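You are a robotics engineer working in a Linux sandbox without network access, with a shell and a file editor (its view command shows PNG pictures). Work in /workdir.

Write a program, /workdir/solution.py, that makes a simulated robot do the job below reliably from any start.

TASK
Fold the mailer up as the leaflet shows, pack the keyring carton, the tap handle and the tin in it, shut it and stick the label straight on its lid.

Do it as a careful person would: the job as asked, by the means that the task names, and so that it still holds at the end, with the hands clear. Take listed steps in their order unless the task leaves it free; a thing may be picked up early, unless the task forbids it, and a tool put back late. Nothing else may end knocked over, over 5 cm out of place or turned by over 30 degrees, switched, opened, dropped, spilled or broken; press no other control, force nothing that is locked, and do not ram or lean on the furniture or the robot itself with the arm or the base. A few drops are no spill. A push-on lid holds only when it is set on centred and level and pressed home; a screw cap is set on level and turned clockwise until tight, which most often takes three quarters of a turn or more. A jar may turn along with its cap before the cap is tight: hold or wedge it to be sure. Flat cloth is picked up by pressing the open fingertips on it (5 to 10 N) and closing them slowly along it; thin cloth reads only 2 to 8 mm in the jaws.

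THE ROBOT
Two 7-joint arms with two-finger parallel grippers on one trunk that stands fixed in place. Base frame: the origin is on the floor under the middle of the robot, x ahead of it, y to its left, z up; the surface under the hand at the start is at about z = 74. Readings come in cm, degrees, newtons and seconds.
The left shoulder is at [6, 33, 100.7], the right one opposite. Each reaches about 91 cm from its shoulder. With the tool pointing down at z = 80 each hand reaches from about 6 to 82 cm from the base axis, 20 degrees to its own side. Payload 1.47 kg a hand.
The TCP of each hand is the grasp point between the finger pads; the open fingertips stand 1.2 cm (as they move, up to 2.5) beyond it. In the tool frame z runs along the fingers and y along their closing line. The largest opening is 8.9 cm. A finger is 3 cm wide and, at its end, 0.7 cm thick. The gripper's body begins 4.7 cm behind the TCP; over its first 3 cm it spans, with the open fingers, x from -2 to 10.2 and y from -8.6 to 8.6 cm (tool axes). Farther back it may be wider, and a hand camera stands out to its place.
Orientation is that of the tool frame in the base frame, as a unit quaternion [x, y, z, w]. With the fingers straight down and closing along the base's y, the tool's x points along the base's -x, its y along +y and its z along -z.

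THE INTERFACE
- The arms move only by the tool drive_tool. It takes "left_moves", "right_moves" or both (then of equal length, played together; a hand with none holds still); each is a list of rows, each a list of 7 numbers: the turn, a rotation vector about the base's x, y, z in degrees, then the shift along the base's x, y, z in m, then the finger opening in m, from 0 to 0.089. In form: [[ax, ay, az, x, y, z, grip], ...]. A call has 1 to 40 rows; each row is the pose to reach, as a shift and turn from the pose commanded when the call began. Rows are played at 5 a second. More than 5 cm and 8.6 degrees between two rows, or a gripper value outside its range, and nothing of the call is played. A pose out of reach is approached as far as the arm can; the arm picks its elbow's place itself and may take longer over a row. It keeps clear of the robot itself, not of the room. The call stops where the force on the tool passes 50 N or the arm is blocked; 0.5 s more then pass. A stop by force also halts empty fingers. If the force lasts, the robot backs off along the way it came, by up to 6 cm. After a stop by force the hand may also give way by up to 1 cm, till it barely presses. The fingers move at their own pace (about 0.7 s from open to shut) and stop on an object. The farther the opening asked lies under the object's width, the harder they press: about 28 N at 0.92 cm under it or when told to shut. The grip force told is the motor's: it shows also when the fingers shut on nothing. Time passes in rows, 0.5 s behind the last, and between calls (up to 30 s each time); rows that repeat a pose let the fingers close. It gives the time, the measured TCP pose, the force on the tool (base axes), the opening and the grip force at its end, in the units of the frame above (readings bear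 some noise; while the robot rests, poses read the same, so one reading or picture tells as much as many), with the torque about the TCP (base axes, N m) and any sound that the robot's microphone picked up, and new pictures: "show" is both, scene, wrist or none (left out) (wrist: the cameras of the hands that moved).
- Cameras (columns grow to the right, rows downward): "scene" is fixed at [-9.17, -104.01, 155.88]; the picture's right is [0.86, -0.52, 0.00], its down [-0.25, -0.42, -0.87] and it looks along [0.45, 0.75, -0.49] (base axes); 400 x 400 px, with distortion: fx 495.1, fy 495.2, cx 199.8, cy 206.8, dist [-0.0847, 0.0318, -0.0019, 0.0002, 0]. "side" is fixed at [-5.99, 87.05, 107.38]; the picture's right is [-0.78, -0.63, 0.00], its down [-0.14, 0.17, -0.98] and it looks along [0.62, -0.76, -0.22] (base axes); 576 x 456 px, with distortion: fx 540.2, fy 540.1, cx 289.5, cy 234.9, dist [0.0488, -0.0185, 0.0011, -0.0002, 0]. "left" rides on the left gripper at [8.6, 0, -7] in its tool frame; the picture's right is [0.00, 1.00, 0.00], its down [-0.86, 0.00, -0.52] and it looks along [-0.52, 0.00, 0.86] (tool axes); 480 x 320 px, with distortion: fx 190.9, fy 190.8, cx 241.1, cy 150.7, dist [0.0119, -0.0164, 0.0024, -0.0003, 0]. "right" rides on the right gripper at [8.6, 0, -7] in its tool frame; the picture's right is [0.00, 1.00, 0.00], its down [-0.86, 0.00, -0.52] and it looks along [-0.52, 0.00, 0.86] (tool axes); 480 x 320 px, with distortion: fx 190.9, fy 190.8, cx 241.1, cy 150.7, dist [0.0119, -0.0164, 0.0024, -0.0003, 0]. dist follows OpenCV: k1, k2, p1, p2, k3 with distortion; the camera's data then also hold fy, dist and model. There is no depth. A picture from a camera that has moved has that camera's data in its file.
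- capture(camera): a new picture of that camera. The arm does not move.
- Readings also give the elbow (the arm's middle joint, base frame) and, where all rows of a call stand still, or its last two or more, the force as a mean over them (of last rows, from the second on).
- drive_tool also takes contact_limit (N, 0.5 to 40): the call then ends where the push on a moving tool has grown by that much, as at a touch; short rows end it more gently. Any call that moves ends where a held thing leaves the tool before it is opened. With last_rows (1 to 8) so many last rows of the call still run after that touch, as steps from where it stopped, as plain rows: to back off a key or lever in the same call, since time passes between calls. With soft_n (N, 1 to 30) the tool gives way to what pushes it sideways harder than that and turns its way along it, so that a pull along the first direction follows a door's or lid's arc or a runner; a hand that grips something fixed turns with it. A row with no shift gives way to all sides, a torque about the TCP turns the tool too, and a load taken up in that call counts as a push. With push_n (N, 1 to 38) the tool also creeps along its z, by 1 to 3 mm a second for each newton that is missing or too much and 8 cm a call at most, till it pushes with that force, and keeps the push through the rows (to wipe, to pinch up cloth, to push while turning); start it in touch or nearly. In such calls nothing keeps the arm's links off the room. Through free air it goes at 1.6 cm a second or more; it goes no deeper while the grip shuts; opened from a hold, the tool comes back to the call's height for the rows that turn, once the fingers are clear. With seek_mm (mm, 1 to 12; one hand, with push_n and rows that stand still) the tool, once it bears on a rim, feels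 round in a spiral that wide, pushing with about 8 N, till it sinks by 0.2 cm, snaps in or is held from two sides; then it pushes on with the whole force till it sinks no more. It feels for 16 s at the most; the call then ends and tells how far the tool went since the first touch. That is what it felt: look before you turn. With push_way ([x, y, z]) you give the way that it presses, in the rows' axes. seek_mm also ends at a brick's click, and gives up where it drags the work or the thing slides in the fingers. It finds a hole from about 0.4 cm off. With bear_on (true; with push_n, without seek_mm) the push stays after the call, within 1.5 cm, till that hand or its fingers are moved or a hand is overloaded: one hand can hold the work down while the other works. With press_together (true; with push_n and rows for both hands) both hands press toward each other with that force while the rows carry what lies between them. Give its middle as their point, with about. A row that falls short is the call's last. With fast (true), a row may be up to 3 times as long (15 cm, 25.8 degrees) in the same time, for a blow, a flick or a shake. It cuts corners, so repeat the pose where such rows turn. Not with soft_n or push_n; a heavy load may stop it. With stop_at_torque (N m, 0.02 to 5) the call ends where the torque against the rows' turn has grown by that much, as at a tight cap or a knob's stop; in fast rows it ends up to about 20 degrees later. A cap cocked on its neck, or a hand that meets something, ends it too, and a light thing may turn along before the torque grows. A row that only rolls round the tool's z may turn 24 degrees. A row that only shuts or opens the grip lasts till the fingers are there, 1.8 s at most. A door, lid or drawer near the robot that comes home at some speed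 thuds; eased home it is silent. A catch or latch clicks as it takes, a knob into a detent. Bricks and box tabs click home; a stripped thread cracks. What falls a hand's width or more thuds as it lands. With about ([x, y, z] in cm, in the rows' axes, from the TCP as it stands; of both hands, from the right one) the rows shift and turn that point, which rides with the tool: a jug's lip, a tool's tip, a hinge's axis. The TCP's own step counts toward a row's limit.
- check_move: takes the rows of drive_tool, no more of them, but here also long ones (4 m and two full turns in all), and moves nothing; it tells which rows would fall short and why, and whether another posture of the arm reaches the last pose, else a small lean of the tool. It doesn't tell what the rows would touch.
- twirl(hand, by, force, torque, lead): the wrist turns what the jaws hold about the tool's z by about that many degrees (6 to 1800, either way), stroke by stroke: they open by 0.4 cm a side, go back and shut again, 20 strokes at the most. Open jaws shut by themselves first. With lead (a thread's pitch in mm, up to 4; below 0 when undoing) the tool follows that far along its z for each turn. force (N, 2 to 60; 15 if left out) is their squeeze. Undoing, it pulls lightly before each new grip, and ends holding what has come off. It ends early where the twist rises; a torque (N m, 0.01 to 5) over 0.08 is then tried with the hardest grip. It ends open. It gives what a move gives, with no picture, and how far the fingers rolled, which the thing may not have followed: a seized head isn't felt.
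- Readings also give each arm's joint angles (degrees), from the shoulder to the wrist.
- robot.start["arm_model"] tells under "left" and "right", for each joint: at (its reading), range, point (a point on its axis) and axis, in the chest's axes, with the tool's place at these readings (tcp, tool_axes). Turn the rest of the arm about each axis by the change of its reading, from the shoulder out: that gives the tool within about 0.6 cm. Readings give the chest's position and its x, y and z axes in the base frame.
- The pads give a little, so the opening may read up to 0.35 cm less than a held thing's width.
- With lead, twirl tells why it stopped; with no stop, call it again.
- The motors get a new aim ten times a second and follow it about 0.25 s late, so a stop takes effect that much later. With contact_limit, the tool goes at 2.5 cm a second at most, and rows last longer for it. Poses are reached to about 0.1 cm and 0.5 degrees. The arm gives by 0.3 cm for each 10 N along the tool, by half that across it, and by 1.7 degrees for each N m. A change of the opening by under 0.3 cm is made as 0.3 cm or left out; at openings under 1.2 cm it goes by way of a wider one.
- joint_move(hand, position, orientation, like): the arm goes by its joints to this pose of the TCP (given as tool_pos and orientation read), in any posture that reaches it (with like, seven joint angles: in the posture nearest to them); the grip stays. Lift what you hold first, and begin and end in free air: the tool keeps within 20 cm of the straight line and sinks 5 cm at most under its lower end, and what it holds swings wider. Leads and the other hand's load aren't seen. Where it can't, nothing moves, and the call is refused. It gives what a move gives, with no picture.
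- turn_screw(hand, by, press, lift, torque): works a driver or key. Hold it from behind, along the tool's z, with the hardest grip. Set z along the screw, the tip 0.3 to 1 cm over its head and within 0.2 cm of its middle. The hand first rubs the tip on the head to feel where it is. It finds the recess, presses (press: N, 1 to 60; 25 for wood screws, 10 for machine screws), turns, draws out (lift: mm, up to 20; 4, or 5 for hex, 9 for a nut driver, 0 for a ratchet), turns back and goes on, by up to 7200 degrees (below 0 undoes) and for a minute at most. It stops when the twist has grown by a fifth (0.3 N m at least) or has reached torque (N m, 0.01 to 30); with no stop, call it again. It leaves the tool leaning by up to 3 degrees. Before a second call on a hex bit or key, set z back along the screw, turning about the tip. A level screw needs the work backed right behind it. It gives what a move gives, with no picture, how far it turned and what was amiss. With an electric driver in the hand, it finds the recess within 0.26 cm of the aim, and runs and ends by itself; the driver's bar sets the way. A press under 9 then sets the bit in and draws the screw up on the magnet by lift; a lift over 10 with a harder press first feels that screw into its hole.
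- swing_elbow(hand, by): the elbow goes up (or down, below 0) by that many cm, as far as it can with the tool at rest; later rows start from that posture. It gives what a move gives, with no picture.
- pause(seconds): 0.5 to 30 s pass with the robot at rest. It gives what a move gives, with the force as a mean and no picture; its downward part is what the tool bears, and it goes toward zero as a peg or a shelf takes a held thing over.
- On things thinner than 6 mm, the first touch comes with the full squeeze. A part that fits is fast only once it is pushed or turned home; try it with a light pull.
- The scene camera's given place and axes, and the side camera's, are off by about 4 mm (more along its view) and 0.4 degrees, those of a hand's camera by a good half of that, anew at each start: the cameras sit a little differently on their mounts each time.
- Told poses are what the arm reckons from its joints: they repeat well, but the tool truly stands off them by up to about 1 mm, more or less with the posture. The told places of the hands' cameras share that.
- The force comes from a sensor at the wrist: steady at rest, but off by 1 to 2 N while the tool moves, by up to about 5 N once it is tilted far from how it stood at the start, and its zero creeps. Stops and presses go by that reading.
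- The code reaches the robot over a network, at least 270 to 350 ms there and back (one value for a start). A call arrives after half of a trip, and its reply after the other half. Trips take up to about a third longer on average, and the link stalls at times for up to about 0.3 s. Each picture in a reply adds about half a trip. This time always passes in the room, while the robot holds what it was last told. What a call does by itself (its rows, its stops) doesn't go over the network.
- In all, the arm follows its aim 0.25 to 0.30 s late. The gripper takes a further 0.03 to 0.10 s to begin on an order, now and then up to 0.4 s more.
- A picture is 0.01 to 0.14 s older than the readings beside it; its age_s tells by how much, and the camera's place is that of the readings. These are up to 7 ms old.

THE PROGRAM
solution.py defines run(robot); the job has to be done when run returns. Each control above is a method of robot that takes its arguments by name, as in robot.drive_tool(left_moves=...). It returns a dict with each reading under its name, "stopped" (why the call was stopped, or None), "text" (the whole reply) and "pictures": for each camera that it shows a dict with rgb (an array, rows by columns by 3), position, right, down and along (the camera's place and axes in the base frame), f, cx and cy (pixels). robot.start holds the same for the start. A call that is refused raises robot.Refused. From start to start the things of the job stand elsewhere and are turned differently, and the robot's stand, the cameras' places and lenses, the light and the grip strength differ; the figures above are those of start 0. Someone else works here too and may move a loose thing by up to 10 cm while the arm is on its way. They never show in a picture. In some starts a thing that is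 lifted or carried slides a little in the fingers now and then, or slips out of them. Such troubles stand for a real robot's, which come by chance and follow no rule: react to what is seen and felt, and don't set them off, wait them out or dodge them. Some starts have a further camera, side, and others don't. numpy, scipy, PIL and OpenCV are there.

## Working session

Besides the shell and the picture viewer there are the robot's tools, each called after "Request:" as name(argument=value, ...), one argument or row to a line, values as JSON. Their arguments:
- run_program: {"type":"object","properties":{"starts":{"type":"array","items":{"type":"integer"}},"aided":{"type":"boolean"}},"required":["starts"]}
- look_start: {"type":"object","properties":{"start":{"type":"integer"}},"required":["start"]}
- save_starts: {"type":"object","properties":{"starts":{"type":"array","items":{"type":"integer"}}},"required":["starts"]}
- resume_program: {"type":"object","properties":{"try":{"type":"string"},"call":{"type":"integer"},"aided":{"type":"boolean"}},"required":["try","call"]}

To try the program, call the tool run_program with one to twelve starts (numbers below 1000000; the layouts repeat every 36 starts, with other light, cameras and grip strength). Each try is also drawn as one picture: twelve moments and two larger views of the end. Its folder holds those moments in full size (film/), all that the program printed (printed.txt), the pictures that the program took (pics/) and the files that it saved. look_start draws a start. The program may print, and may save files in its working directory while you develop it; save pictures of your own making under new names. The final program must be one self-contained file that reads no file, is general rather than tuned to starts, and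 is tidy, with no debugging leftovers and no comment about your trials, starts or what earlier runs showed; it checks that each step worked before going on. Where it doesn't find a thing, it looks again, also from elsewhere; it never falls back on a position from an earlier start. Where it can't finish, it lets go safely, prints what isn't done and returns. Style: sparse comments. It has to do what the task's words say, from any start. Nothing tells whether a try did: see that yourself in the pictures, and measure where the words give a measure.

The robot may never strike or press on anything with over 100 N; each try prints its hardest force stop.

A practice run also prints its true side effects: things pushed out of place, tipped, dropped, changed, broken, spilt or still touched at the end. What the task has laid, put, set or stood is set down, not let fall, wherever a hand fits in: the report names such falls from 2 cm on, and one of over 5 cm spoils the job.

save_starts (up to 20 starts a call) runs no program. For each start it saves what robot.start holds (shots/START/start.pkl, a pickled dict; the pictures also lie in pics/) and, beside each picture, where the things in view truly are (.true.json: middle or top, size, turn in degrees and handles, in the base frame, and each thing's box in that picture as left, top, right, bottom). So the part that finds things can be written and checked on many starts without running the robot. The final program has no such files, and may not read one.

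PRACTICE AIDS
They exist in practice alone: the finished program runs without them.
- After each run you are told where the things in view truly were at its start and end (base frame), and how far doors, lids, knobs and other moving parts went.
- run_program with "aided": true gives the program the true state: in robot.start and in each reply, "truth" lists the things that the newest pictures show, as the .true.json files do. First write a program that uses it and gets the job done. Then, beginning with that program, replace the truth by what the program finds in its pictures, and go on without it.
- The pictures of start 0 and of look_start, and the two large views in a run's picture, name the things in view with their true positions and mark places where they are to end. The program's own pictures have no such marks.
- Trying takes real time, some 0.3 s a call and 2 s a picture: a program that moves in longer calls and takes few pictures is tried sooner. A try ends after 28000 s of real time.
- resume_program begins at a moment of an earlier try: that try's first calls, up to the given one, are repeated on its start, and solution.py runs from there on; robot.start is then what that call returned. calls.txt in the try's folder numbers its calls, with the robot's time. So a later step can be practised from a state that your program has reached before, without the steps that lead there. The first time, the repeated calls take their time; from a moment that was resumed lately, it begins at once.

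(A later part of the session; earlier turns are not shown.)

```bash
cd /workdir && cat fold.py
```

```text
from core import *
import dev


def chain(a, c, r=INNER):
    return OUTER * ray(a) + TOP * ray(a + min(0.7 * c, 90)) + r * ray(a + c) + 0.14 * ray(a + c - 90) + [0, 0.14]


class Job:
    def __init__(self, robot):
        self.arms = Arms(robot)
        self.locate()

    def locate(self):
        r = self.arms.last
        for c in ('side', 'scene', 'left', 'right'):
            if 'mailer' not in dev.truth(r): r = self.arms.robot.capture(camera=c)
            T = dev.truth(r)
            if 'mailer' not in T and 'mailer left outer wall' in T and 'mailer right outer wall' in T:
                a, b = (np.array(T[f'mailer {h} outer wall']['centre'][:2]) for h in ('left', 'right'))
                self.box = Frame((a + b) / 2, np.degrees(np.arctan2(*(a - b)[::-1])) - 90)
                return self.box
        f = dev.tframe(r)
        self.box = Frame(f.o, f.psi)
        return self.box

    def note(self, tag, *cams):
        r = self.arms.last; ang = dev.angles(r); m = dev.truth(r).get('mailer')
        for c in cams:
            t = self.arms.robot.capture(camera=c); ang.update(dev.angles(t)); m = dev.truth(t).get('mailer', m)
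        seen = self.__dict__.setdefault('seen', {})
        a = ' '.join(f'{dev.short(n)}={v}' for n, v in sorted(ang.items()) if abs(v - seen.get(n, 0)) > 1)
        seen.update({n: v for n, v in ang.items() if abs(v - seen.get(n, 0)) > 1})
        at = f"@{m['centre'][0]},{m['centre'][1]},{m['yaw'] + 90:.0f},t{m['tilt']}" if m else ''
        print(f"{r['clock']:.0f} {tag}", *[HAND[s][0].upper() + ','.join(f'{v:.0f}' for v in self.arms.force(s)) for s in HAND], a, at if at != seen.get('at') else '')
        seen['at'] = at

    def rest(self, s):
        return self.box.tip([-8, s * 22, 24], tool(s, 20, 45), 3)

    def press(self, s, at, force):
        A = self.arms
        A.go({s: [at(8), at(1), at(1), at(-0.4)]}, dwell=1)
        f = A.force(s)[2]
        A.go({s: [A.shifted(s, -UP * np.clip((force - f) * 0.67 / max(f, 8), -0.5, 1.0))]}, dwell=1)
        self.note('held')

    def unpress(self, s):
        A = self.arms
        back = -A.cmd[s][1].apply([0, 0, 1])
        A.go({s: [A.shifted(s, UP * 2), A.shifted(s, UP * 2 + back * 8)]}, dwell=1)
        A.sync(s)

    def hold_base(self, s):
        self.press(s, lambda h: self.box.tip([0, -s * 0.5, h], tool(s, 45, 90), 4, x=-1.5), 25)

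    def hold_side(self, s):
        self.press(s, lambda h: self.box.tip([0, s * 18.5, h], tool(s, 50, 90), 7, x=-1.5), 25)

    def pry(self, s, spot, way, along, R, grip, push, lift=0.9):
        """One finger raises the card's edge by friction, then the other, still low, takes it over.

        Returns pose(shift, lean) for the low finger, the shift counted from the edge as it lay.
        """
        A, B = self.arms, self.box
        spot, way, along = (np.array([*p, 0.0]) for p in (spot, way, along))
        span = grip + 0.4
        x, y = np.copysign(1.5, R.apply([1, 0, 0]) @ way), np.copysign(span / 2, -R.apply([0, 1, 0]) @ along)
        w, tilt = B.R.apply(way), np.degrees(np.arcsin(lift / span))
        def pose(shift, lean, yaw=-4):
            turn = Rot.from_rotvec(np.cross(along, way) * np.radians(yaw)) * Rot.from_rotvec(np.cross(along, UP) * np.radians(lean))
            return B.tip(spot + shift, turn * R, grip, x, y)
        lead = span * sin(4)
        def ready(h): return pose(-way * (0.8 + lead) + UP * h, -1, 4)
        A.go({s: [ready(4), ready(0.5), ready(0.5), ready(-0.13)]}, dwell=2)
        sink = np.clip((4 - A.force(s)[2]) / 25, -0.15, 0.2)
        A.go({s: [A.shifted(s, -UP * sink)]}, dwell=7, push_n=push + 1, push_way=w.tolist())
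        d = B.R.inv().apply(A.pose(s)[0] - pose(-way * lead, -1, 4)[0])
        spot = spot + d
        self.note(f'edge {d @ way:.2f} {d[2]:.2f}')
        A.go({s: [pose(-way * lead + UP * 0.28, -1, 4)]}, dwell=1); self.note('unloaded')
        spot = spot + way * np.clip((push + A.force(s) @ w) / 17, -0.2, 0.35)
        A.go({s: [pose(-way * lead + UP * 0.28, -1, 4)] * 2 + [pose(-way * lead + UP * 0.38, tilt, 4)]}, turn=4); self.note('nudged')
        A.go({s: [pose(UP * 0.38, tilt, 0), pose(UP * 0.38, tilt, -4)]}); self.note('handed')
        return pose, tilt

    def wing_at(self, s, a, back=0):
        L, d = 15.2, ramp(a, 55, 80, 1.5, 2.5)
        r = L - d * cos(45) * (a > 90)
        p = [HALF_U + r * cos(a) + 0.14 * sin(a) + back, s * (10 - d * sin(45)), r * sin(a) - d * cos(45) * (a <= 90)]
        return self.box.tip(p, rz(s * ramp(a, 20, 70, 12, 0)) * tool(s, 45), 0, x=1.5)

    def lift_back(self, s, push=5.5):
        A, B = self.arms, self.box
        L, slant = 15.28, 18.7
        pose, tilt = self.pry(s, (HALF_U + L, s * 9.9), (-cos(slant), -s * sin(slant)), (-sin(slant), s * cos(slant)), tool(s, 0, slant), 2.6, push)
        def arc(a, back=0):
            shift = [L * (cos(a) - 1) + back, 0, L * sin(a) - 0.5 - ramp(a, 55, 80, 0, 1)]
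            return pose(np.array(shift), ramp(a, 10, 45, tilt, -45), ramp(a, 10, 60, -4, -slant))
        for b in (35, 70):
            A.go({s: [arc(a) for a in np.arange(b - 30, b + 1, 2.5)]}); self.note(f'BW {b}')
        A.go({s: [arc(a, 0.5) for a in range(60, 29, -10)] + [arc(25, 2)]}, dwell=1)
        A.sync(s); self.note('BW A', 'side')

    def back_wall(self, s):
        A, B = self.arms, self.box
        def at(a): return self.wing_at(s, a)
        A.go({s: [self.wing_at(s, 22, 2)] + [at(a) for a in range(25, 61, 5)]}); self.note('BW 60')
        A.go({s: [at(a) for a in range(65, 91, 5)]}); self.note('BW 90', 'side')
        A.go({s: [at(a) for a in range(95, 136, 5)]}); self.note('BW 135')
        def low(a, r=6.0): return B.tip([HALF_U + r * cos(a) + 0.14 * sin(a), s * 5, 0.14 + r * sin(a) - 0.14 * cos(a) + 0.3], tool(s, 30), 0, x=1.5)
        A.go({s: [low(133, 10), low(135, 7), low(140), low(145), low(150), low(155), low(160), low(164)]}, dwell=3); self.note('BW 150', 'side')
        A.go({s: [low(168), low(172)]}, dwell=10); self.note('BW 160', 'side')
        A.go({s: [low(172)]}, dwell=15); self.note('BW 160', 'side')
        A.go({s: [low(135, 7), low(133, 10)] + [at(a) for a in range(130, 69, -10)]})
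        A.go({s: [A.shifted(s, B.R.apply([1, s * 12, 4]))]}); self.note('BW free', 'side')

    def front_at(self, s, a, back=0):
        d = 1.2
        r = WALL - d * (a > 90)
        p = [-HALF_U - r * cos(a) - 0.14 * sin(a) - back, s * 3, 0.14 + r * sin(a) - 0.14 * cos(a) - d * (a <= 90)]
        return self.box.tip(p, tool(s, 0, 0, ramp(a, 90, 130, 0, 10)), 0, x=-1.5)

    def lift_front(self, s, push=9):
        A, B = self.arms, self.box
        pose, tilt = self.pry(s, (-HALF_U - WALL, s * 2), (1, 0), (0, -s), tool(s), 3.6, push, 0.8)
        def arc(a, back=0): return pose(np.array([WALL * (1 - cos(a)) + ramp(a, 20, 45, 0.05, -0.2) - back, 0, WALL * sin(a) - 0.4]), tilt)
        for b in (35, 65):
            A.go({s: [arc(a) for a in range(b - 25, b + 1, 5)]}); self.note(f'FW {b}')
        A.go({s: [arc(a, 0.5) for a in (50, 35)] + [arc(25, 1.5)]}, dwell=1); A.sync(s); self.note('FW A')

    def front_wall(self, s):
        A, B = self.arms, self.box
        def at(a): return self.front_at(s, a)
        A.go({s: [B.tip([-15, s * 3, 12], tool(s)), self.front_at(s, 20, 1.5)] + [at(a) for a in range(20, 136, 5)]}, dwell=8); self.note('FW 135')
        A.go({s: [at(a) for a in range(125, 59, -10)] + [B.tip([-11, s * 8, 13], tool(s, 10))]}); self.note('FW free', 'side')

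    def back_ear(self, s):
        A, B = self.arms, self.box
        def at(u, v, h, swing, lean): return B.tip([HALF_U + u, s * (EAR_V + v), h], rz(s * swing) * tool(s, lean, 90), 0)
        A.go({s: [at(4.5, 11, 9, -8, 50), at(4.5, 7, 4, -8, 54), at(4.5, 3.5, 2.1, -8, 54)]})
        A.go({s: [at(0, 3.5, 2.1, -8, 54), at(-1.8, 3.2, 2.1, 8, 55)]}, step=1.2); self.note('ear 45', 'side')
        A.go({s: [at(-3, 2.6, 2.1, 35, 56), at(-3.7, 1.2, 2.4, 52, 51)]}, step=1.2); self.note('ear 90', 'side')
        A.go({s: [at(-3.7, -1, 2.6, 62, 49), at(-2.9, -2.8, 2.6, 72, 49), at(-1.2, -3.4, 2.3, 78, 51)]}, step=1.2, dwell=5); self.note('ear 170', 'side')
        A.go({s: [at(-4, -3.4, 3.5, 75, 49), at(-6, -2.5, 6, 70, 49), at(-8, -1, 11, 60, 45), at(-8, 6, 14, 30, 45)]}, step=2); self.note('ear free', 'scene')

    def front_ear(self, s):
        A, B = self.arms, self.box
        Q = tool(s, 25, 0, 5)
        def at(u, v, h): return B.tip([-HALF_U - u, s * (EAR_V + v), h], Q, 0)
        A.go({s: [at(5.5, 3.6, 11), at(5.5, 3.6, 2.4)]})
        A.go({s: [at(u, v, 2.4) for u, v in ((1, 3.6), (-1, 3.3), (-2.6, 2.4), (-3.2, 0.6))]}, step=1.2); self.note('ear 100')
        A.go({s: [at(u, v, 2.4) for u, v in ((-3.5, -1.2), (-3.6, -2.6), (-3.2, -3.4), (-2.4, -3.5))]}, step=1, dwell=3); self.note('ear 160', 'side')
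        A.go({s: [at(-3.8, -3.2, 3), at(-4.2, -2.8, 6), at(-4.2, -1.5, 9), at(-5, 3, 13)]}, step=2); self.note('ear free', 'scene')

    def grip_front(self, s):
        A, B = self.arms, self.box
        R = tool(s, 46, 90)
        def at(d, g, out=0, down=0): return B.tip([-HALF_U - out, s * (4.2 + d * sin(46)), 4.7 + d * cos(46) - down], R, g)
        A.go({s: [at(14, 5, 1), at(0, 5, 1), at(0, 2, 0.2), at(0, 0)]}, dwell=3)
        A.go({s: [at(0, 0, 0, 0.5)]}, dwell=1); self.note(f'grip {A.opening(s)}')

    def raise_side(self, s):
        A, B = self.arms, self.box
        full = OUTER + TOP + INNER
        pose, tilt = self.pry(s, (1.5, s * (HALF_V + full)), (0, -s), (-1, 0), tool(s, 0, 90), 3.6, 7, 0.8)
        def arc(a, c, lean=tilt, yaw=-4):
            p = chain(a, c)
            return pose(np.array([0, s * (p[0] - full), p[1] - 0.3]), lean, yaw)
        A.go({s: [arc(a, c) for a, c in ((2, 5), (3, 9), (4, 14), (6, 22), (10, 30), (16, 36))]}, step=0.8); self.note('side 16/36')
        A.go({s: [arc(18, 36, -28), arc(18, 36, -28, 0), arc(18, 36, -28, 4)]}); self.note('deeper')
        def at(a, c, roll, g=0, u=-1, pitch=8):
            p = chain(a, c) - [0, 2.5] if a + c < 90 else chain(a, c, 4.1)
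            return B.tip([u, s * (HALF_V + p[0] + 1.5 * sin(roll) + 0.4 * cos(roll)), p[1]], tool(s, 0, roll, pitch), g)
        A.go({s: [at(30, 38, 90, 3.6, -0.5, 22), at(42, 40, 90, 2.5, -1.2, 18), at(52, 42, 80, 0, -1.4, 16)]}, step=1.2); self.note('side 52/42', 'side')
        A.go({s: [at(62, 42, 60, 0, -1.4, 16), at(72, 42, 40, 0, -1.4, 16), at(82, 42, 20, 0, -1.2, 13), at(90, 42, 0)]}, step=1.2); self.note('outer 90', 'side')
        A.go({s: [at(90, c, 0) for c in (50, 60, 70, 80, 92)]}, step=1, dwell=2); self.note('roll 92', 'side')

    def close_side(self, s):
        A, B = self.arms, self.box
        def jaw(v, h, g, finger=-1, lean=0): return B.tip([-0.6, s * (HALF_V + v), h], tool(s, lean, 0, 7), g, y=s * finger * g / 2)
        p = chain(90, 82, 4.1)
        A.go({s: [jaw(*p, g) for g in (0, 1.5, 3, 4.5, 6, 7.2, 7.2, 7.2)]}, step=1.5); self.note('straddle', 'side')
        A.go({s: [jaw(-4.5, 5.5, 7.2), jaw(-4.5, 5.5, 7.2), jaw(-4.5, 5.2, 6), jaw(-4.5, 4.8, 5), jaw(-4.3, 4, 4.5), jaw(-3.9, 2.8, 4.1)]}, step=0.8); self.note('down', 'side')
        A.go({s: [jaw(0.14, 2.8, g, 1) for g in (3.5, 3, 2.5, 2, 1.5)] + [jaw(0.14, 2.8, 0.6, 1)]}, dwell=3)
        self.note(f'pinched {A.opening(s)}', 'side')
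        A.go({s: [A.shifted(s, 0, 2.5), A.shifted(s, 0, 2.5), A.shifted(s, UP * 6.5, 2.5)]}); self.note('side free', 'side', 'scene')
        def top(h): return B.tip([-0.6, s * 8.6, h], tool(s, 0, 35), 0)
        A.go({s: [top(9), top(9), top(7.5), top(7), top(6.5), top(6)]}, dwell=2); self.note('pressed', 'side')
        A.go({s: [top(12)]})

    def square_back(self, s):
        A, B = self.arms, self.box
        A.go({s: [B.tip([2, s * 22, 14], tool(s, 45, 30), 0), B.tip([14, s * 20, 13], tool(s, 45), 0), self.wing_at(s, 62, 1)]})
        A.go({s: [self.wing_at(s, a) for a in range(64, 100, 5)]}, dwell=6); self.note('square', 'side')
        A.go({s: [self.wing_at(s, a) for a in (95, 85, 75)] + [B.tip([10, s * 22, 14], tool(s, 45), 0)]}); self.note('squared', 'side')

    def pack(self, name):
        A, s = self.arms, 1
        t = None
        for c in ('scene', 'side', 'left'):
            t = t or dev.truth(A.robot.capture(camera=c)).get(name)
        width, thick = t['size'][1:]
        pitch, roll, u, floor = {'keyring carton': (8, 0, 0.45, CARD), 'tin': (8, 0, -0.5, CARD + 1.7), 'tap handle': (0, 90, -0.7, CARD + 3.5)}[name]
        spot = np.array(t['centre'][:2])
        home = np.degrees(np.arctan2(*(spot - [6, 33 * s])[::-1]))
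        yaw = home + 40 if name == 'tin' else home + 20 + (t['yaw'] - home - 20) % 180
        F, R = Frame(spot, yaw), tool(s, 0, 0, pitch)
        low = 0.6
        A.go({s: [A.shifted(s, UP * (TABLE + 29 - A.cmd[s][0][2]))]})
        A.travel(s, F.tip([0, 0, 26], R, width + 2))
        A.go({s: [F.tip([0, 0, 4], R, width + 2), F.tip([0, 0, low], R, width + 2), F.tip([0, 0, low], R, width + 0.3), F.tip([0, 0, low], R, width - 1)]}, dwell=3)
        self.note(f'grip {A.opening(s)}')
        A.loaded = True
        A.go({s: [A.shifted(s, UP * 26)]})
        B, Q = self.box, tool(s, 0, roll, pitch or 14)
        def at(h, g=width - 1, back=0): return B.tip([u - back, 0, floor + low + h], Q, width)[:2] + (g,)
        A.travel(s, at(26 - floor, back=4))
        A.go({s: [at(11, back=2), at(6, back=0.8), at(1.5)]}); self.note('above', 'side')
        A.go({s: [at(-0.5)]}, contact_limit=4); self.note(f'down {B.local(A.pose(s)[0]) - B.local(at(0)[0])}', 'side')
        A.loaded = False
        A.go({s: [A.shifted(s, 0, width + 0.5)] * 3 + [at(6, width + 0.5, 0.8), at(11, width + 0.5, 2), at(20, width + 0.5, 4)]}); self.note('packed', 'side', 'left')

    def pinch_wall(self, s):
        A, B = self.arms, self.box
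        R = tool(s, 0, 0, 20)
        def at(d, g, down=0, out=0): return B.tip([-1.6 - out, s * 8.98, 4.5 + d - down], R, g)
        A.travel(s, at(10, 4, 0, 4))
        A.go({s: [at(5, 4, 0, 0.5), at(3.5, 4)]})
        A.go({s: [at(0, 4), at(0, 2), at(0, 0)]}, dwell=3)
        A.go({s: [at(0, 0, 0.4)]}, dwell=1); self.note(f'wall {A.opening(s)}')

    def wing(self, s):
        A, B = self.arms, self.box
        def at(u, v, swing, h=11.8): return B.tip([HALF_U + u, s * (8.22 + v), h], rz(s * swing) * tool(s, 48, 90), 0)
        A.travel(s, at(3, 12, -8, 17))
        A.go({s: [at(3, 4.8, -8)]})
        A.go({s: [at(0, 4.8, -8), at(-2.5, 4.4, 8)]}, step=1.2); self.note('wing 45', 'side')
        A.go({s: [at(-4.2, 3.2, 30), at(-5, 1.2, 45)]}, step=1.2); self.note('wing 90', 'side')
        A.go({s: [at(-4.7, -1.5, 55), at(-3.5, -3.4, 62), at(-1.6, -4.3, 66)]}, step=1.2, dwell=8); self.note('wing 160', 'side')
        A.go({s: [at(-4.5, -4, 62), at(-7, -2.5, 55, 13), at(-9, 1, 45, 16), at(-9, 8, 25, 18)]}, step=2); self.note('wing free', 'side', 'scene')

    def flap(self, s):
        A, B = self.arms, self.box
        top = 0.135 + WALL + LID
        def at(a, g, out=0):
            r = 3.6 + out * cos(75)
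            return B.tip([HALF_U - 0.4 - r * sin(a), s * (4.5 + out * sin(75)), top + r * cos(a)], ry(-a) * tool(s, 75, 270), g)
        A.travel(s, B.tip([0, s * 20, 27], tool(s, 10, 200), 5))
        A.travel(s, at(0, 5, 10))
        A.go({s: [at(0, 5), at(0, 1.5), at(0, 0.7)]}, dwell=2); self.note('caged', 'side')
        A.go({s: [at(a, 0.7) for a in range(8, 97, 8)]}, dwell=5); self.note('flap 96', 'side')
        A.go({s: [at(a, 0.7) for a in (85, 70, 55)] + [at(55, 3), at(55, 3), at(55, 3, 8)]}); self.note('flap free', 'side', 'scene')

    def backstop(self, s):
        A, B = self.arms, self.box
        R = rz(-s * 14) * tool(s, 50, 0, -18)
        def at(u, out=0): return B.tip(np.array([HALF_U + u, s * 3, 4.2]) - R.apply([0, 0, out]), R, 0)
        A.travel(s, B.tip([7, s * 21, 17], R, 0))
        A.go({s: [at(3.5, 12), at(3.5), at(1.4)]}, dwell=1); self.note('backstop', 'side')

    def shut(self, s):
        A, B = self.arms, self.box
        hinge = np.array([HALF_U, 0.135 + WALL])
        def along(a): return np.array([-sin(a), cos(a)])
        def on_flap(lid, flap, up=0, pitch=4, lap=1.7):
            p = hinge + LID * along(lid) + FLAP * along(lid + flap) + 0.14 * along(lid + flap - 90) - lap * along(max(lid + flap, 90 + pitch))
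            return B.tip([p[0], -s * 2.6, p[1] + up], tool(s, 12, 0, pitch), 0, x=-1.5)
        def on_lid(lid, gap=0.3):
            p = hinge + 8.3 * along(lid) + gap * along(lid - 90)
            return B.tip([p[0], 0, p[1]], tool(s, 0, 0, 5), 0)
        A.travel(s, B.tip([-3, s * 8, 28], tool(s, 12, 0, 4), 0))
        A.go({s: [on_flap(7, 44, 4), on_flap(7, 44, 1), on_flap(8, 50)]}); self.note('flap touched', 'side')
        A.go({s: [on_flap(10, 62), on_flap(13, 76), on_flap(17, 92), on_flap(24, 108), on_flap(32, 120)]}, step=1); self.note('lid 30', 'side')
        A.go({s: [on_flap(*p) for p in ((38, 126), (45, 130), (50, 131))]}, step=0.8); self.note('lid 52', 'side')
        A.go({s: [on_flap(*p) for p in ((56, 131), (62, 128), (66, 124))]}, step=0.8, dwell=10); self.note('lid 62', 'side')
        A.go({s: [on_flap(62, 115), on_flap(61, 100), on_flap(60, 90), B.tip([-8, 0, 15], tool(s, 0, 0, 5), 0)]}, step=1); self.note('B off', 'side')
        A.go({s: [on_lid(50, 1), on_lid(55)] + [on_lid(a) for a in (62, 68, 74, 80, 86, 90, 92)]}, step=0.8, dwell=10); self.note('lid 90', 'side')
        A.go({s: [A.shifted(s, UP * 8)]}, dwell=3); self.note('lid free', 'side', 'scene')

    def turn_box(self, goal):
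        A, B = self.arms, self.box
        R = tool(1, 0, 90)
        def at(F, h): return F.tip([0, 0, 7 + h], R, 6)
        A.travel(1, at(B, 7))
        A.go({1: [at(B, 1), at(B, 1), at(B, -0.6)]}, dwell=1); self.note('on lid')
        A.go({1: [at(goal, -0.6)]}, step=1.5, turn=5, dwell=1); self.note('turned')
        A.go({1: [at(goal, 6), goal.tip([0, 18, 18], tool(1, 40, 180), 0)]})

    def lab(self, tag, *cams):
        t = dev.truth(self.arms.last).get('label')
        for c in cams:
            t = dev.truth(self.arms.robot.capture(camera=c)).get('label', t)
        print(tag, *[HAND[s][0].upper() + ','.join(f'{v:.0f}' for v in self.arms.force(s)) for s in HAND], self.arms.opening(-1), t and (t['centre'], t['yaw'] + 90, t['tilt'], t['foot_top_z']))

    def label_pose(self, F, swing, slope, shift, g):
        R = rx(-slope) * rz(-swing) * tool(-1, 90, 180)
        return F.tip(np.array([-0.1 - 3 * cos(swing), -2.6, 0]) + shift, R, g, x=-1.5)

    def take_label(self, F, swing):
        A = self.arms
        def at(slope, v=0, h=0, g=0, u=0): return self.label_pose(F, swing, slope, [u, v, h], g)
        A.travel(-1, at(40, -10, 14, 2.4, -5))
        A.go({-1: [at(14, -6, 1.5, 2.4, -6 * sin(swing)), at(14, 0, 0.1, 2.4)]}, dwell=1); self.lab('at', 'right', 'side')
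        A.go({-1: [at(14, 0, 0.1, 1), at(14, 0, 0.1)]}, dwell=3); self.lab('shut', 'right')
        for slope, v, h in ((25, 0.1, 0.5), (35, 0.3, 1), (45, 0.7, 1.8), (45, 1.4, 3), (45, 2.2, 4.4), (45, 2.5, 7)):
            A.go({-1: [at(slope, v, h)]}, step=0.5, turn=4, dwell=1); self.lab(f'peel {h}', *['right'] * (h in (1, 3, 7)))
        A.go({-1: [at(45, 0, 12, 0, -3)]}); self.lab('up', 'side', 'scene')

    def lay_label(self, swing):
        A, B = self.arms, self.box
        F = Frame(B.at([0.2, -1.9, 0]), B.yaw, TABLE + 7.0)
        def at(slope, v=0, h=0, g=0, u=0): return self.label_pose(F, swing, slope, [u, v, h], g)
        def thumb(v, h, u=0): return F.tip([u, v, h], tool(1, 40, 270), 0, x=1.5)
        A.travel(-1, at(45, 1.5, 10)); self.lab('above', 'side', 'right')
        for slope, v, h in ((45, 1.8, 5.5), (45, 1.4, 4.5), (43, 0.8, 3.2), (40, 0.4, 2.2), (36, 0.2, 1.5), (33, 0.15, 1.1)):
            A.go({-1: [at(slope, v, h)]}, step=0.6, dwell=1); self.lab(f'lay {h}', *['side'] * (h in (4.5, 2.2, 1.1)))
        A.travel(1, thumb(6, 5))
        A.go({1: [thumb(2.5, 1.5), thumb(2.5, 0.5), thumb(2.5, -0.5)]}, step=1, dwell=2); self.lab('held', 'side')
        A.go({-1: [at(33, 0.15 + 0.5 * sin(33), 1.1 + 0.5 * cos(33), 1.4)]}, dwell=3); self.lab('open', 'side', 'right')
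        for d in (0.7, 1.5, 3, 6):
            A.go({-1: [at(33, 0.45 - d, 1.5 + 0.1 * d, 1.4, -0.3 * d)]}, step=0.5, dwell=1); self.lab(f'back {d}', *['side'] * (d in (1.5, 6)))
        A.go({1: [thumb(2.5, 3)]}); self.lab('off', 'side', 'scene', 'right')

    def clear(self, s, grip=None):
        A = self.arms
        back = -A.cmd[s][1].apply([0, 0, 1])
        A.go({s: ([A.shifted(s, 0, grip)] * 2 if grip else []) + [A.shifted(s, UP * 2, grip), A.shifted(s, UP * 2 + back * 10, grip)]})
```

```bash
cd /workdir && cat core.py; echo ------; cat runs/042_start0/solution.py; echo -----; cat runs/046_start0/solution.py; echo ----; cat solution.py; echo ----; cat dev.py
```

```text
import re

import numpy as np
from scipy.spatial.transform import Rotation as Rot

TABLE = 74.0
HAND = {1: 'left', -1: 'right'}
DOWN = Rot.from_quat([0, 1, 0, 0])
UP = np.array([0, 0, 1.0])
CARD = 0.27
HALF_U, HALF_V, EAR_V, WALL = 5.15, 9.33, 9.0, 6.83
OUTER, TOP, INNER, LID, FLAP = 6.79, 0.7, 6.58, 9.94, 6.08


def rx(d): return Rot.from_euler('x', d, degrees=True)
def ry(d): return Rot.from_euler('y', d, degrees=True)
def rz(d): return Rot.from_euler('z', d, degrees=True)
def cos(d): return np.cos(np.radians(d))
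def sin(d): return np.sin(np.radians(d))
def ray(d): return np.array([cos(d), sin(d)])
def wrap(d, period=360): return (d + period / 2) % period - period / 2
def ramp(x, x0, x1, y0, y1): return float(np.interp(x, [x0, x1], [y0, y1]))


def tool(s, lean=0, roll=0, pitch=0):
    """Hand s leans to its own side and (pitch) to the robot; roll 0 has the camera in front, 90 inward."""
    return ry(-pitch) * rx(-s * lean) * rz(s * roll) * DOWN


def tip_length(grip):
    return float(np.interp(grip, [0, 3, 6, 7.5, 8.9], [2.45, 2.47, 2.08, 1.72, 1.2]))


def log(r, rows):
    import json
    with open('joints.jsonl', 'a') as f:
        f.write(json.dumps({'t': r['clock'], 'q': {s: r[HAND[s] + '_joint angles'] for s in HAND}, 'rows': {s: [[*p, *R.as_quat(), g] for p, R, g in w[:40]] for s, w in rows.items()}}) + '\n')


class Frame:
    def __init__(self, origin, yaw, z=TABLE):
        self.o = np.array([origin[0], origin[1], z], float)
        self.yaw = yaw
        self.R = rz(yaw)

    def at(self, p): return self.o + self.R.apply(p)
    def local(self, p): return self.R.inv().apply(np.asarray(p, float) - self.o)

    def tip(self, p, R, grip=0, x=0, y=0):
        """The pose that puts the point (x, y) of the fingertips' plane at p."""
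        R = self.R * R
        return self.at(p) - R.apply([x, y, tip_length(grip)]), R, grip


class Chain:
    """An arm's kinematics. Like the robot, it follows the tool with the least joint motion."""

    def __init__(self, model, chest):
        self.at, self.limits = np.array(model['at']), np.array(model['range'])
        self.points, self.axes = np.array(model['point']) + chest, np.array(model['axis'])
        self.tcp, self.turn = np.array(model['tcp']) + chest, Rot.from_matrix(np.array(model['tool_axes']).T).as_matrix()

    def place(self, q):
        M, t, points, axes = np.eye(3), np.zeros(3), [], []
        for p, a, turn in zip(self.points, self.axes, Rot.from_rotvec(self.axes * np.radians(q - self.at)[:, None]).as_matrix()):
            points.append(M @ p + t)
            axes.append(M @ a)
            M, t = M @ turn, t + M @ (p - turn @ p)
        return M @ self.tcp + t, M @ self.turn, np.array(points), np.array(axes)

    def reach(self, q, pose, steps=12):
        goal = pose[1].as_matrix()
        for _ in range(steps):
            p, M, points, axes = self.place(q)
            error = np.r_[(pose[0] - p) / 25, Rot.from_matrix(goal @ M.T).as_rotvec()]
            if np.linalg.norm(error) < 2e-3:
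                return q, True
            J = np.r_[np.cross(axes, p - points).T / 25, axes.T]
            change = J.T @ np.linalg.solve(J @ J.T + 1e-4 * np.eye(6), error)
            q = q + np.degrees(change * min(1, 0.3 / np.abs(change).max()))
        return q, False

    def follow(self, q, way):
        """The joints at the way's end, and the least room that they have on it, in degrees."""
        room = 90
        for pose in way:
            q, there = self.reach(q, pose)
            room = min(room, *(q - self.limits[:, 0]), *(self.limits[:, 1] - q), 90 if there else -90)
        return q, room


class Arms:
    def __init__(self, robot):
        self.robot, self.last = robot, robot.start
        self.cmd, self.loaded = {}, False
        import pickle; model = robot.start.get('arm_model') or pickle.load(open('/workdir/shots/0/start.pkl', 'rb'))['arm_model']
        self.chains = {s: Chain(model[HAND[s]], robot.start['chest position']) for s in HAND}
        for s in HAND:
            self.cmd[s] = (*self.pose(s), min(8.9, self.opening(s)))

    def pose(self, s):
        return np.array(self.last[HAND[s] + '_tool_pos'], float), Rot.from_quat(self.last[HAND[s] + '_orientation'])

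    def force(self, s): return np.array(self.last[HAND[s] + '_ft_force'], float)
    def opening(self, s): return float(self.last[HAND[s] + '_opening'])
    def sync(self, s): self.cmd[s] = (*self.pose(s), self.cmd[s][2])

    def shifted(self, s, d, grip=None):
        p, R, g = self.cmd[s]
        return p + d, R, g if grip is None else grip

    def joints(self, s): return np.array(self.last[HAND[s] + '_joint angles'], float)

    def travel(self, s, goal, **options):
        """Straight through free air, rolling the way round that keeps the joints off their stops."""
        def split(R):
            z = R.apply(UP)
            axis = np.cross(-UP, z)
            tilt = axis / max(np.linalg.norm(axis), 1e-9) * np.arccos(np.clip(-z[2], -1, 1))
            x = Rot.from_rotvec(-tilt).apply(R.apply([-1, 0, 0]))
            return tilt, np.degrees(np.arctan2(x[1], x[0]))
        (p0, R0, g0), (p1, R1, g1) = self.cmd[s], goal
        (tilt0, roll0), (tilt1, roll1) = split(R0), split(R1)
        turn = wrap(roll1 - roll0)
        ways = [[(p0 + (p1 - p0) * t, Rot.from_rotvec(tilt0 + (tilt1 - tilt0) * t) * rz(roll0 + a * t) * DOWN, g0 + (g1 - g0) * t)
                 for t in np.arange(1, 13) / 12] for a in (turn, turn - np.copysign(360, turn))]
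        way = max(ways, key=lambda w: min(self.chains[s].follow(self.joints(s), w)[1], 10))
        return self.go({s: way[2::3]}, **options)

    def rows(self, ways, step, turn):
        rows, now = {s: [] for s in ways}, {s: self.cmd[s] for s in ways}
        for k in range(max(map(len, ways.values()))):
            goal = {s: w[min(k, len(w) - 1)] for s, w in ways.items()}
            spin = {s: (goal[s][1] * now[s][1].inv()).as_rotvec() for s in ways}
            n = max(max(np.linalg.norm(goal[s][0] - now[s][0]) / step, np.degrees(np.linalg.norm(spin[s])) / turn)
                    for s in ways)
            n = max(1, int(np.ceil(n - 1e-6)))
            for s in ways:
                (p0, R0, g0), (p1, _, g1) = now[s], goal[s]
                rows[s] += [(p0 + (p1 - p0) * t, Rot.from_rotvec(spin[s] * t) * R0, g0 + (g1 - g0) * t)
                            for t in np.arange(1, n + 1) / n]
            now = goal
        return rows

    def go(self, ways, step=4.0, turn=8.4, dwell=0, show=None, **options):
        """Drives through {hand: [(position, rotation, grip), ...]}; False where the move was cut short."""
        rows = {s: r + r[-1:] * dwell for s, r in self.rows(ways, step, turn).items()}
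        while True:
            count = len(next(iter(rows.values())))
            args = dict(options, show=show) if show and count <= 40 else dict(options)
            for s in rows:
                p0, R0, _ = self.cmd[s]
                args[HAND[s] + '_moves'] = [
                    [*np.degrees((R * R0.inv()).as_rotvec()).tolist(), *((p - p0) / 100).tolist(),
                     float(np.clip(g / 100, 0, 0.089))] for p, R, g in rows[s][:40]]
            self.last = self.robot.drive_tool(**args)
            log(self.last, rows)
            for l in self.last['text'].split('\n'):
                if not l.startswith(('left', 'right', 'truth', 'chest', 'clock', 'stop')) and l: print('  >>', l[:120])
            stopped, before = self.last['stopped'], dict(self.cmd)
            if not stopped and 'out of reach' not in self.last['text']:
                for s in rows:
                    self.cmd[s] = rows[s][:40][-1]
                    if 'push_n' in options:
                        self.sync(s)
                if count <= 40:
                    return True
                rows = {s: r[40:] for s, r in rows.items()}
                continue
            done = re.search(r'row (\d+)', stopped or self.last['text'].split('out of reach')[1])
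            done = min(int(done.group(1)) if done else 1, count) - 1
            for s in rows:
                self.cmd[s] = rows[s][done]
            for s in (HAND if stopped else rows):
                self.sync(s)
            if stopped and 'left the tool' in stopped and not self.loaded:
                ways = {s: rows[s][done:] if s in rows else [before[s]] for s in HAND}
                rows = self.rows(ways, step, turn)
                continue
            if stopped and 'as much as was asked' in stopped:
                return False
            print('CUT', stopped, [l[:200] for l in self.last['text'].split('\n') if 'out of reach' in l])
            raise SystemExit
------
import sys; sys.path.insert(0,'/workdir')
from fold import *
def run(robot):
    J=Job(robot); A=J.arms; B=J.box; s=-1
    hinge = np.array([HALF_U, 0.135 + WALL])
    def along(a): return np.array([-sin(a), cos(a)])
    R=rz(-14)*tool(1,55,0,-18)
    def on_lid(lid, gap=0.5,r=6.5):
        p = hinge + r * along(lid) + gap * along(lid - 90)
        return B.tip([p[0], 5.5, p[1]], R, 0,x=1.5)
    A.go({1:[A.shifted(1,B.R.apply([1,0.5,0])),A.shifted(1,B.R.apply([0.5,2,5])),on_lid(56,2)]}); J.note('over','side')
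    A.go({1:[on_lid(56),on_lid(60),on_lid(64)]},step=0.8); J.note('lid 64','side')
    A.go({-1:[A.shifted(-1,B.R.apply([-1,0,0.5])),A.shifted(-1,B.R.apply([-2,-1,2])),A.shifted(-1,B.R.apply([-5,-8,7]))]},step=1.5); J.note('B off','side')
    A.go({1:[on_lid(a) for a in (70,76,82,88,92,95)]},step=0.8,dwell=5); J.note('lid 90','side')
    A.go({1:[A.shifted(1,UP*4)]},dwell=5); J.note('free','side')
    robot.pause(seconds=20); J.note('end','side','scene')
-----
import sys; sys.path.insert(0,'/workdir')
from fold import *
def run(robot):
    J=Job.__new__(Job); A=J.arms=Arms(robot); B=J.box=Frame((43.8,-0.4),-8.2)
    A.go({-1:[B.tip([-4,-24,24],tool(-1,10,60),0)]})
    J.turn_box(Frame((47,0),25)); J.box=Frame((47,0),25)
    try: print(J.locate().o,J.box.yaw)
    except KeyError: pass
    J.take_label(Frame((54.5,-34.6),29,81.55),30)
    J.lay_label(30)
----
import sys; sys.path.insert(0,'/workdir/src')
from b_arms import *
import pickle
def run(robot):
    A=Arms(robot); out=[]
    def snap(c):
        r=robot.capture(camera=c); out.append(dict(name=c,pic=r['pictures'][c],truth=r.get('truth'),q={s:A.joints(s) for s in HAND},pose={s:(A.pose(s)[0],A.pose(s)[1].as_quat(),A.opening(s)) for s in HAND}))
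    for s in (1,-1) if A.cmd[1][0][1]<-A.cmd[-1][0][1] else (-1,1):
        P=(np.array([52,s*24,112.]),tool(s,0,90),0); P2=(np.array([52,s*26,112.]),tool(s,38,90),0)
        A.prepare(s,[P]+between(P,P2),np.array([45,s*30,112.]))
    snap('left'); snap('right'); snap('scene')
    for s in HAND:
        A.go(s,[(np.array([52,s*26,112.]),tool(s,38,90),0)]); snap(HAND[s])
    pickle.dump(out,open('survey.pkl','wb'))
    print(A.last['clock'],A.joints(1),A.joints(-1),list(robot.start['pictures']))
----
import numpy as np, json, pickle
from scipy.spatial.transform import Rotation as Rot, Slerp
DOWN=Rot.from_quat([0,1,0,0])
def rz(d): return Rot.from_euler('z',d,degrees=True)
def ry(d): return Rot.from_euler('y',d,degrees=True)
def rx(d): return Rot.from_euler('x',d,degrees=True)
def axes(z,y):
    z=np.array(z,float); z/=np.linalg.norm(z); y=np.array(y,float); y-=z*(y@z); y/=np.linalg.norm(y)
    return Rot.from_matrix(np.c_[np.cross(y,z),y,z])
class Bot:
    def __init__(s,robot):
        s.r=robot; s.last=robot.start; s.cmd={}; s.grip={}
        for h in ('left','right'):
            s.sync(h); s.grip[h]=min(8.9,s.last[h+'_opening'])
    def sync(s,h):
        s.cmd[h]=(np.array(s.last[h+'_tool_pos'],float),Rot.from_quat(s.last[h+'_orientation']))
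    def pos(s,h): return np.array(s.last[h+'_tool_pos'],float)
    def force(s,h): return np.array(s.last[h+'_ft_force'],float)
    def go(s,left=None,right=None,step=3.0,turn=8.0,show=None,hold=0,**kw):
        """left/right: lists of (p,R,grip) waypoints of equal length"""
        ways={h:w for h,w in (('left',left),('right',right)) if w is not None}
        ways={h:([w] if isinstance(w,tuple) else w) for h,w in ways.items()}
        cur={h:(s.cmd[h][0],s.cmd[h][1],s.grip[h]) for h in ways}
        rows={h:[] for h in ways}
        for k in range(len(next(iter(ways.values())))):
            nxt={}; n=1
            for h in ways:
                p,R,g=ways[h][k]; p0,R0,g0=cur[h]
                p=p0 if p is None else np.array(p,float); R=R0 if R is None else R; g=g0 if g is None else g
                nxt[h]=(p,R,g)
                n=max(n,int(np.ceil(np.linalg.norm(p-p0)/step-1e-6)),int(np.ceil(np.degrees((R*R0.inv()).magnitude())/turn-1e-6)))
            for h in ways:
                p,R,g=nxt[h]; p0,R0,g0=cur[h]; rv=(R*R0.inv()).as_rotvec()
                for i in range(1,n+1):
                    t=i/n; rows[h].append((p0+(p-p0)*t,Rot.from_rotvec(rv*t)*R0,g0+(g-g0)*t))
            cur=nxt
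        for h in ways: rows[h]+=[rows[h][-1]]*hold
        N=len(next(iter(rows.values())))
        for a in range(0,N,40):
            args={}
            for h in ways:
                p0,R0=s.cmd[h]
                args[h+'_moves']=[[*map(float,np.degrees((R*R0.inv()).as_rotvec())),*map(float,(p-p0)/100),float(np.clip(g/100,0,0.089))] for p,R,g in rows[h][a:a+40]]
            if show and a+40>=N: args['show']=show
            s.last=s.r.drive_tool(**args,**kw)
            for h in ways:
                p,R,g=rows[h][a:a+40][-1]; s.cmd[h]=(p,R); s.grip[h]=g
            if s.last['stopped']:
                if 'as much as was asked' not in s.last['stopped']: print('STOPPED',s.last['stopped'])
                for h in ('left','right'): s.sync(h)
                return s.last
        for h in ways:
            e=np.linalg.norm(s.pos(h)-s.cmd[h][0]); ea=np.degrees((Rot.from_quat(s.last[h+'_orientation'])*s.cmd[h][1].inv()).magnitude())
            if 'push_n' in kw: s.sync(h)
            elif 'out of reach' in s.last['text']:
                print('  short',h,round(e,2),round(ea,1), s.last[h+'_joint angles'],notes(s.last)); s.sync(h)
        return s.last
    def snap(s,cam):
        r=s.r.capture(camera=cam); s.cap=r; return r
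def truth(r): 
    t=r.get('truth',[])
    if isinstance(t,dict): t=t.get('things',t)
    return {x['name']:x for x in t}
def angles(r):
    return {n.replace('mailer ',''):round(t['now']) for n,t in truth(r).items() if 'now' in t}
class Frame:
    def __init__(s,o,psi): s.o=np.array([o[0],o[1],74.0]); s.psi=psi; s.R=rz(psi)
    def p(s,u,v,w): return s.o+s.R.apply([u,v,w])
    def inv(s,p): return s.R.inv().apply(np.array(p)-s.o)
def tframe(r):
    T=truth(r); m=T['mailer']; psi=np.radians(m['yaw']+90); o=np.array(m['centre'][:2])
    a=[np.arctan2(*((np.array(t['pivot'][:2])-o)[::-1]))+(np.pi/2 if 'right' in n else -np.pi/2) for n,t in T.items() if 'inner' in n or 'wall top' in n]
    d=[(x-psi+np.pi)%(2*np.pi)-np.pi for x in a]; d=[x for x in d if abs(x)<0.02]
    if d: psi+=np.mean(d)
    return Frame(o,np.degrees(psi))
def short(n): return ''.join(w[0] for w in n.split()).upper()
def rep(b,tag=''):
    r=b.last; T=truth(r); m=T.get('mailer')
    a=' '.join(f'{short(n)}={v}' for n,v in sorted(angles(r).items()) if v!=0)
    print(f"[{r['clock']:.0f}] {tag} L{np.round(b.force('left'),1).tolist()} R{np.round(b.force('right'),1).tolist()} | {a} |",(m['centre'],m['yaw'],m['tilt']) if m else '')

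def notes(r):
    return [l[:250] for l in r['text'].split('\n') if not l.startswith(('left_','right_','clock','chest','left joints','right joints','truth'))]
def reach(g): return float(np.interp(g,[0,3,6,7.5,8.9],[2.45,2.47,2.08,1.72,1.2]))
def tipw(F,uvw,R,g=0,at=(0,0)):
    """pose whose fingertip point (tool x,y = at) is at uvw; R in frame F"""
    R=F.R*R
    return (F.p(*uvw)-R.apply([at[0],at[1],reach(g)]),R,g)
FING=np.array([[x,y*s,-z] for x in (-1.5,1.5) for s in (-1,1) for z in np.arange(0,4.01,0.1) for y in (0.4,)]+
              [[x,s*min(0.4+z,1.2),-z] for x in (-0.8,0.8) for s in (-1,1) for z in np.arange(0,4.01,0.1)])
def touch(hinge,out,a,R,r,L):
    """tip-centre position (frame coords) so that shut fingers touch the outer face of a panel at angle a, tip at radius r"""
    hinge=np.array(hinge,float); out=np.array(out,float); c,s=np.cos(np.radians(a)),np.sin(np.radians(a))
    rad=out*c+np.array([0,0,s]); n=-out*s+np.array([0,0,c])
    P=R.apply(FING); k=P@rad+r<=L
    if not k.any(): k=P@rad<=(P@rad).min()+0.05
    return hinge+rad*r-n*(0.14+(P[k]@n).max())
def low(R): return -R.apply(FING)[:,2].min()
import os,time
def ticket(tag):
    k=0
    while True:
        try: os.makedirs(f'/tmp/tickets/{tag}_{k}'); return k
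        except FileExistsError: k+=1
def brief(b,tag='',h=('left','right')):
    r=b.last; a=' '.join(f'{short(n)}={v}' for n,v in sorted(angles(r).items()) if v!=0); m=truth(r).get('mailer')
    print(f"{r['clock']:.0f} {tag}",*[x[0].upper()+','.join(f'{v:.0f}' for v in b.force(x)) for x in h],a,(f"@{m['centre'][0]},{m['centre'][1]},{m['yaw']+90:.0f},t{m['tilt']}" if m else ''))
```

```bash
cd /workdir && cat vt.py t4.py kin1.py kin4.py; cat summ.py; cat crop.py; nproc
```

```text
import sys,pickle,time,json,glob
sys.path.insert(0,'/workdir/src')
from d_eyes import *
from b_arms import *
from PIL import Image
np.set_printoptions(precision=2,suppress=True,linewidth=170)
ST0=pickle.load(open('/workdir/shots/0/start.pkl','rb'))
class Shot(Arms):
    def __init__(A,d):
        A.d=d; A.chains={s:Chain(s,ST0['arm_model'][HAND[s]],ST0['chest position']) for s in HAND}
    def pose(A,s): return A.d['pose'][s][0],Rot.from_quat(A.d['pose'][s][1])
    def opening(A,s): return A.d['pose'][s][2]
    def joints(A,s): return np.reshape(A.d['q'][s],(1,7))
def views_of(D,mounts=None):
    mounts={} if mounts is None else mounts
    return [View(d['name'],d['pic'],mounts.setdefault(d['name'],np.zeros(6)),robot_solids(Shot(d))) for d in D]
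def start_shots(s):
    r=pickle.load(open(f'/workdir/shots/{s}/start.pkl','rb'))
    return [dict(name=n,pic=p,q={s:r[h+'_joint angles'] for s,h in HAND.items()},pose={s:(np.array(r[h+'_tool_pos']),r[h+'_orientation'],r[h+'_opening']) for s,h in HAND.items()}) for n,p in r['pictures'].items()]
M=Mailer()
def draw(v,state=None,z=2,crop=None):
    im=np.clip(v.rgb,0,255).astype(np.uint8); im[v.robot<900]=im[v.robot<900]*0.7+[60,0,0]
    im=cv2.resize(im,None,fx=z,fy=z,interpolation=cv2.INTER_CUBIC)
    if state is not None:
        P=M.edges(state,v.eye)[0]; o,c=M.telling(state,v.eye); k=v.shows(P); px=(v.project(P)+0.5)*z-0.5
        for m,col in ((o&k,(255,0,255)),(c&k,(255,255,0))):
            for p in px[m]: cv2.circle(im,tuple(np.round(p*4).astype(int)),4,col,-1,shift=2)
    return im
def sheet(ims,n):
    h=max(i.shape[0] for i in ims); w=max(i.shape[1] for i in ims); out=np.zeros((h*((len(ims)+n-1)//n),w*n,3),np.uint8)
    for k,i in enumerate(ims): out[k//n*h:k//n*h+i.shape[0],k%n*w:k%n*w+i.shape[1]]=i
    Image.fromarray(out).save('/tmp/m.png')
from vt import *
from summ import things
from kin4 import XE
poses=pickle.load(open('poses.pkl','rb'))
E=Eyes.__new__(Eyes); E.mailer=M
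def test(s,V,full=True):
    T=things(s); t0=time.time()
    st=E.find_blank(V) if full else None
    true=np.r_[poses[s][0],poses[s][1],np.zeros(16)]
    print(s,None if st is None else np.r_[st[:2]-true[:2],wrap(st[2]-true[2])],end=' ')
    W=[v for v in V if v.name in('left','right')]
    xe=E.table_edge(V); print('edge',xe,XE[s],end=' ')
    for it in ITEMS:
        r=[E.find_item(it,v,Plan((xe,-25),(55,85),0.35),xe,true) for v in W]; sc,F=max(r,key=lambda a:a[0]); t=T[it.name]
        print(f"| {it.name[:3]} {sc:.2f} {norm(F.o[:2]-t['centre'][:2]):.1f} {wrap(F.yaw-t['yaw'],it.period or 1):.0f}",end=' ')
    r=[(*E.find_label(v,Plan((xe-3,-65),(55,75),0.5),xe),v) for v in W]; sc,F,v=max(r,key=lambda a:a[0]); t=T['label']; G,f=E.fit_label(v,F)
    print(f"| lab {sc:.2f} {norm(F.o[:2]-t['centre'][:2]):.1f} {wrap(F.yaw-t['yaw']-90):.0f} -> {norm(G.o[:2]-t['centre'][:2]):.1f} {wrap(G.yaw-t['yaw']-90):.1f} {f:.2f} t{time.time()-t0:.0f}",flush=True)
if __name__=='__main__':
    for s in (0,3,9,13): test(s,views_of(pickle.load(open(f'runs/047_start{s}/survey.pkl','rb'))))
    for s in (1,2,4,5,6,8,10,17,21,25,33): test(s,sorted(views_of(start_shots(s)),key=lambda v:v.name in('left','right')))
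import sys,pickle,time
sys.path.insert(0,'src')
import a_core as N
from core import *
import core, fold
st=pickle.load(open('shots/0/start.pkl','rb'))
CH={s:N.Chain(s,st['arm_model'][HAND[s]],st['chest position']) for s in HAND}
class Reh(core.Arms):
    def __init__(A,cmd): A.cmd=dict(cmd); A.way={1:[],-1:[]}; A.f=np.array([0,0,4.])
    def pose(A,s): return A.cmd[s][:2]
    def force(A,s): return A.f
    def opening(A,s): return A.cmd[s][2]
    def travel(A,s,goal): A.go({s:[goal]})
    def go(A,ways,push_n=None,push_way=None,**k):
        for s,w in ways.items():
            for p in w:
                if push_n: p=(p[0]+np.array(push_way)*0.8,)+p[1:]
                A.way[s]+=N.between(A.cmd[s],p,5,9) if A.way[s] else [p]; A.cmd[s]=p
class J0(fold.Job):
    def __init__(J,box): J.arms=Reh({s:box.tip([-7,s*17,21],tool(s,30,90)) for s in HAND}); J.box=box
    def note(J,*a): pass
def path(name,s,B):
    J=J0(B)
    if name.startswith('hold'): J.arms.f=np.array([0,0,25.])
    getattr(J,name)(s); return J.arms.way[s]
def best(name,s,B):
    w=path(name,s,B); h=B.tip([-7,s*17,21],tool(s,30,90))
    start=(h[0],w[0][1],0); q=CH[s].postures(start)
    if not len(q): return -99
    return CH[s].follow(q,[start]+N.between(start,w[0])+w).max()
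ST=['hold_base','hold_side','lift_front','lift_back','back_wall','back_ear','square_back','front_wall','grip_front','front_ear','raise_side','close_side','pinch_wall','wing','flap','backstop','shut']
if __name__=='__main__':
    s=1; print('left hand;',' '.join(''.join(w[:2] for w in n.split('_')).rjust(4) for n in ST))
    for x in (40,46,52):
        for y,psi in ((0,0),(0,-20),(0,20),(10,0),(10,-20),(10,20),(-10,0),(-10,-20),(-10,20)):
            B=Frame((x,y),psi); r=[best(n,s,B) for n in ST]
            print(f'{x} {y:3d} {psi:3d}',' '.join(('.' if v>=10 else f'{v:.0f}').rjust(4) for v in r),flush=True)
from kin1 import *
from summ import things
XE=[26,31,26,41,31,31,41,41,31,46,26,26,26,41,36,26,31,36,26,41,36,41,36,36,36,26,36,36,41,31,36,31,31,36,36,41]
def lp(F,swing,slope,v=0,h=0,u=0): return fold.Job.label_pose(None,F,swing,slope,[u,v,h],0)
def dense(w): return [w[0]]+[p for a,b in zip(w,w[1:]) for p in N.between(a,b,5,9)]
if __name__=='__main__':
  for st in range(36):
    t=things(st)['label']; F=Frame(t['centre'],t['yaw']+90 if abs(wrap(t['yaw']+90))<90 else t['yaw']-90,81.55)
    x=max(44,XE[st]+8); out=[]
    for sw in (0,15,30,45,60,75):
        take=dense([lp(F,sw,40,-10,14,-5),lp(F,sw,14,-6,1.5,-6*sin(sw)),lp(F,sw,14),lp(F,sw,45,2.5,7),lp(F,sw,45,0,12,-3)])
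        q=CH[-1].postures(take[0]); r0=CH[-1].follow(q,take) if len(q) else np.array([-99]); o=f'{r0.max():.0f}'
        if r0.max()>5:
            q=q[r0>5]
            for psi in (-10,10):
                B=Frame((x,6),psi); G=Frame(B.at([0.2,-1.9,0]),psi,81)
                o+=f"/{CH[-1].follow(q,take+dense([take[-1],lp(G,sw,45,1.5,10),lp(G,sw,33,0,1),lp(G,sw,33,-6,2,-2)])).max():.0f}"
        out.append(o)
    print(st,np.round(F.o[:2]).astype(int),round(F.yaw),*[o.rjust(9) for o in out],flush=True)
import json,glob,sys
def things(s):
    out={}
    for f in sorted(glob.glob(f'shots/{s}/pics/*.true.json')):
        for t in json.load(open(f))['things']:
            out.setdefault(t['name'],t)
    return out
if __name__=='__main__':
    for n,t in things(sys.argv[1]).items():
        t=dict(t); t.pop('box',None); print(t)
import sys,glob
from PIL import Image, ImageDraw
run=glob.glob(f'runs/{sys.argv[1]}*')[0]; n=int(sys.argv[2]); box=tuple(map(int,sys.argv[3].split(','))); sc=float(sys.argv[4]); fs=sys.argv[5:]
if fs[0].startswith('last'):
    _,cam,k=fs[0].split(':'); fs=sorted(glob.glob(f'{run}/pics/*_{cam}.png'))[-int(k):]
else: fs=[f'{run}/pics/{f}.png' for f in fs]
w,h=int((box[2]-box[0])*sc),int((box[3]-box[1])*sc)
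M=Image.new('RGB',(w*n,h*((len(fs)+n-1)//n)))
for k,f in enumerate(fs):
    i=Image.open(f).convert('RGB').crop(box).resize((w,h),Image.LANCZOS); ImageDraw.Draw(i).text((3,3),f.split('/')[-1],fill=(255,255,0)); M.paste(i,((k%n)*w,(k//n)*h))
M.save('/tmp/m.png')
2
```

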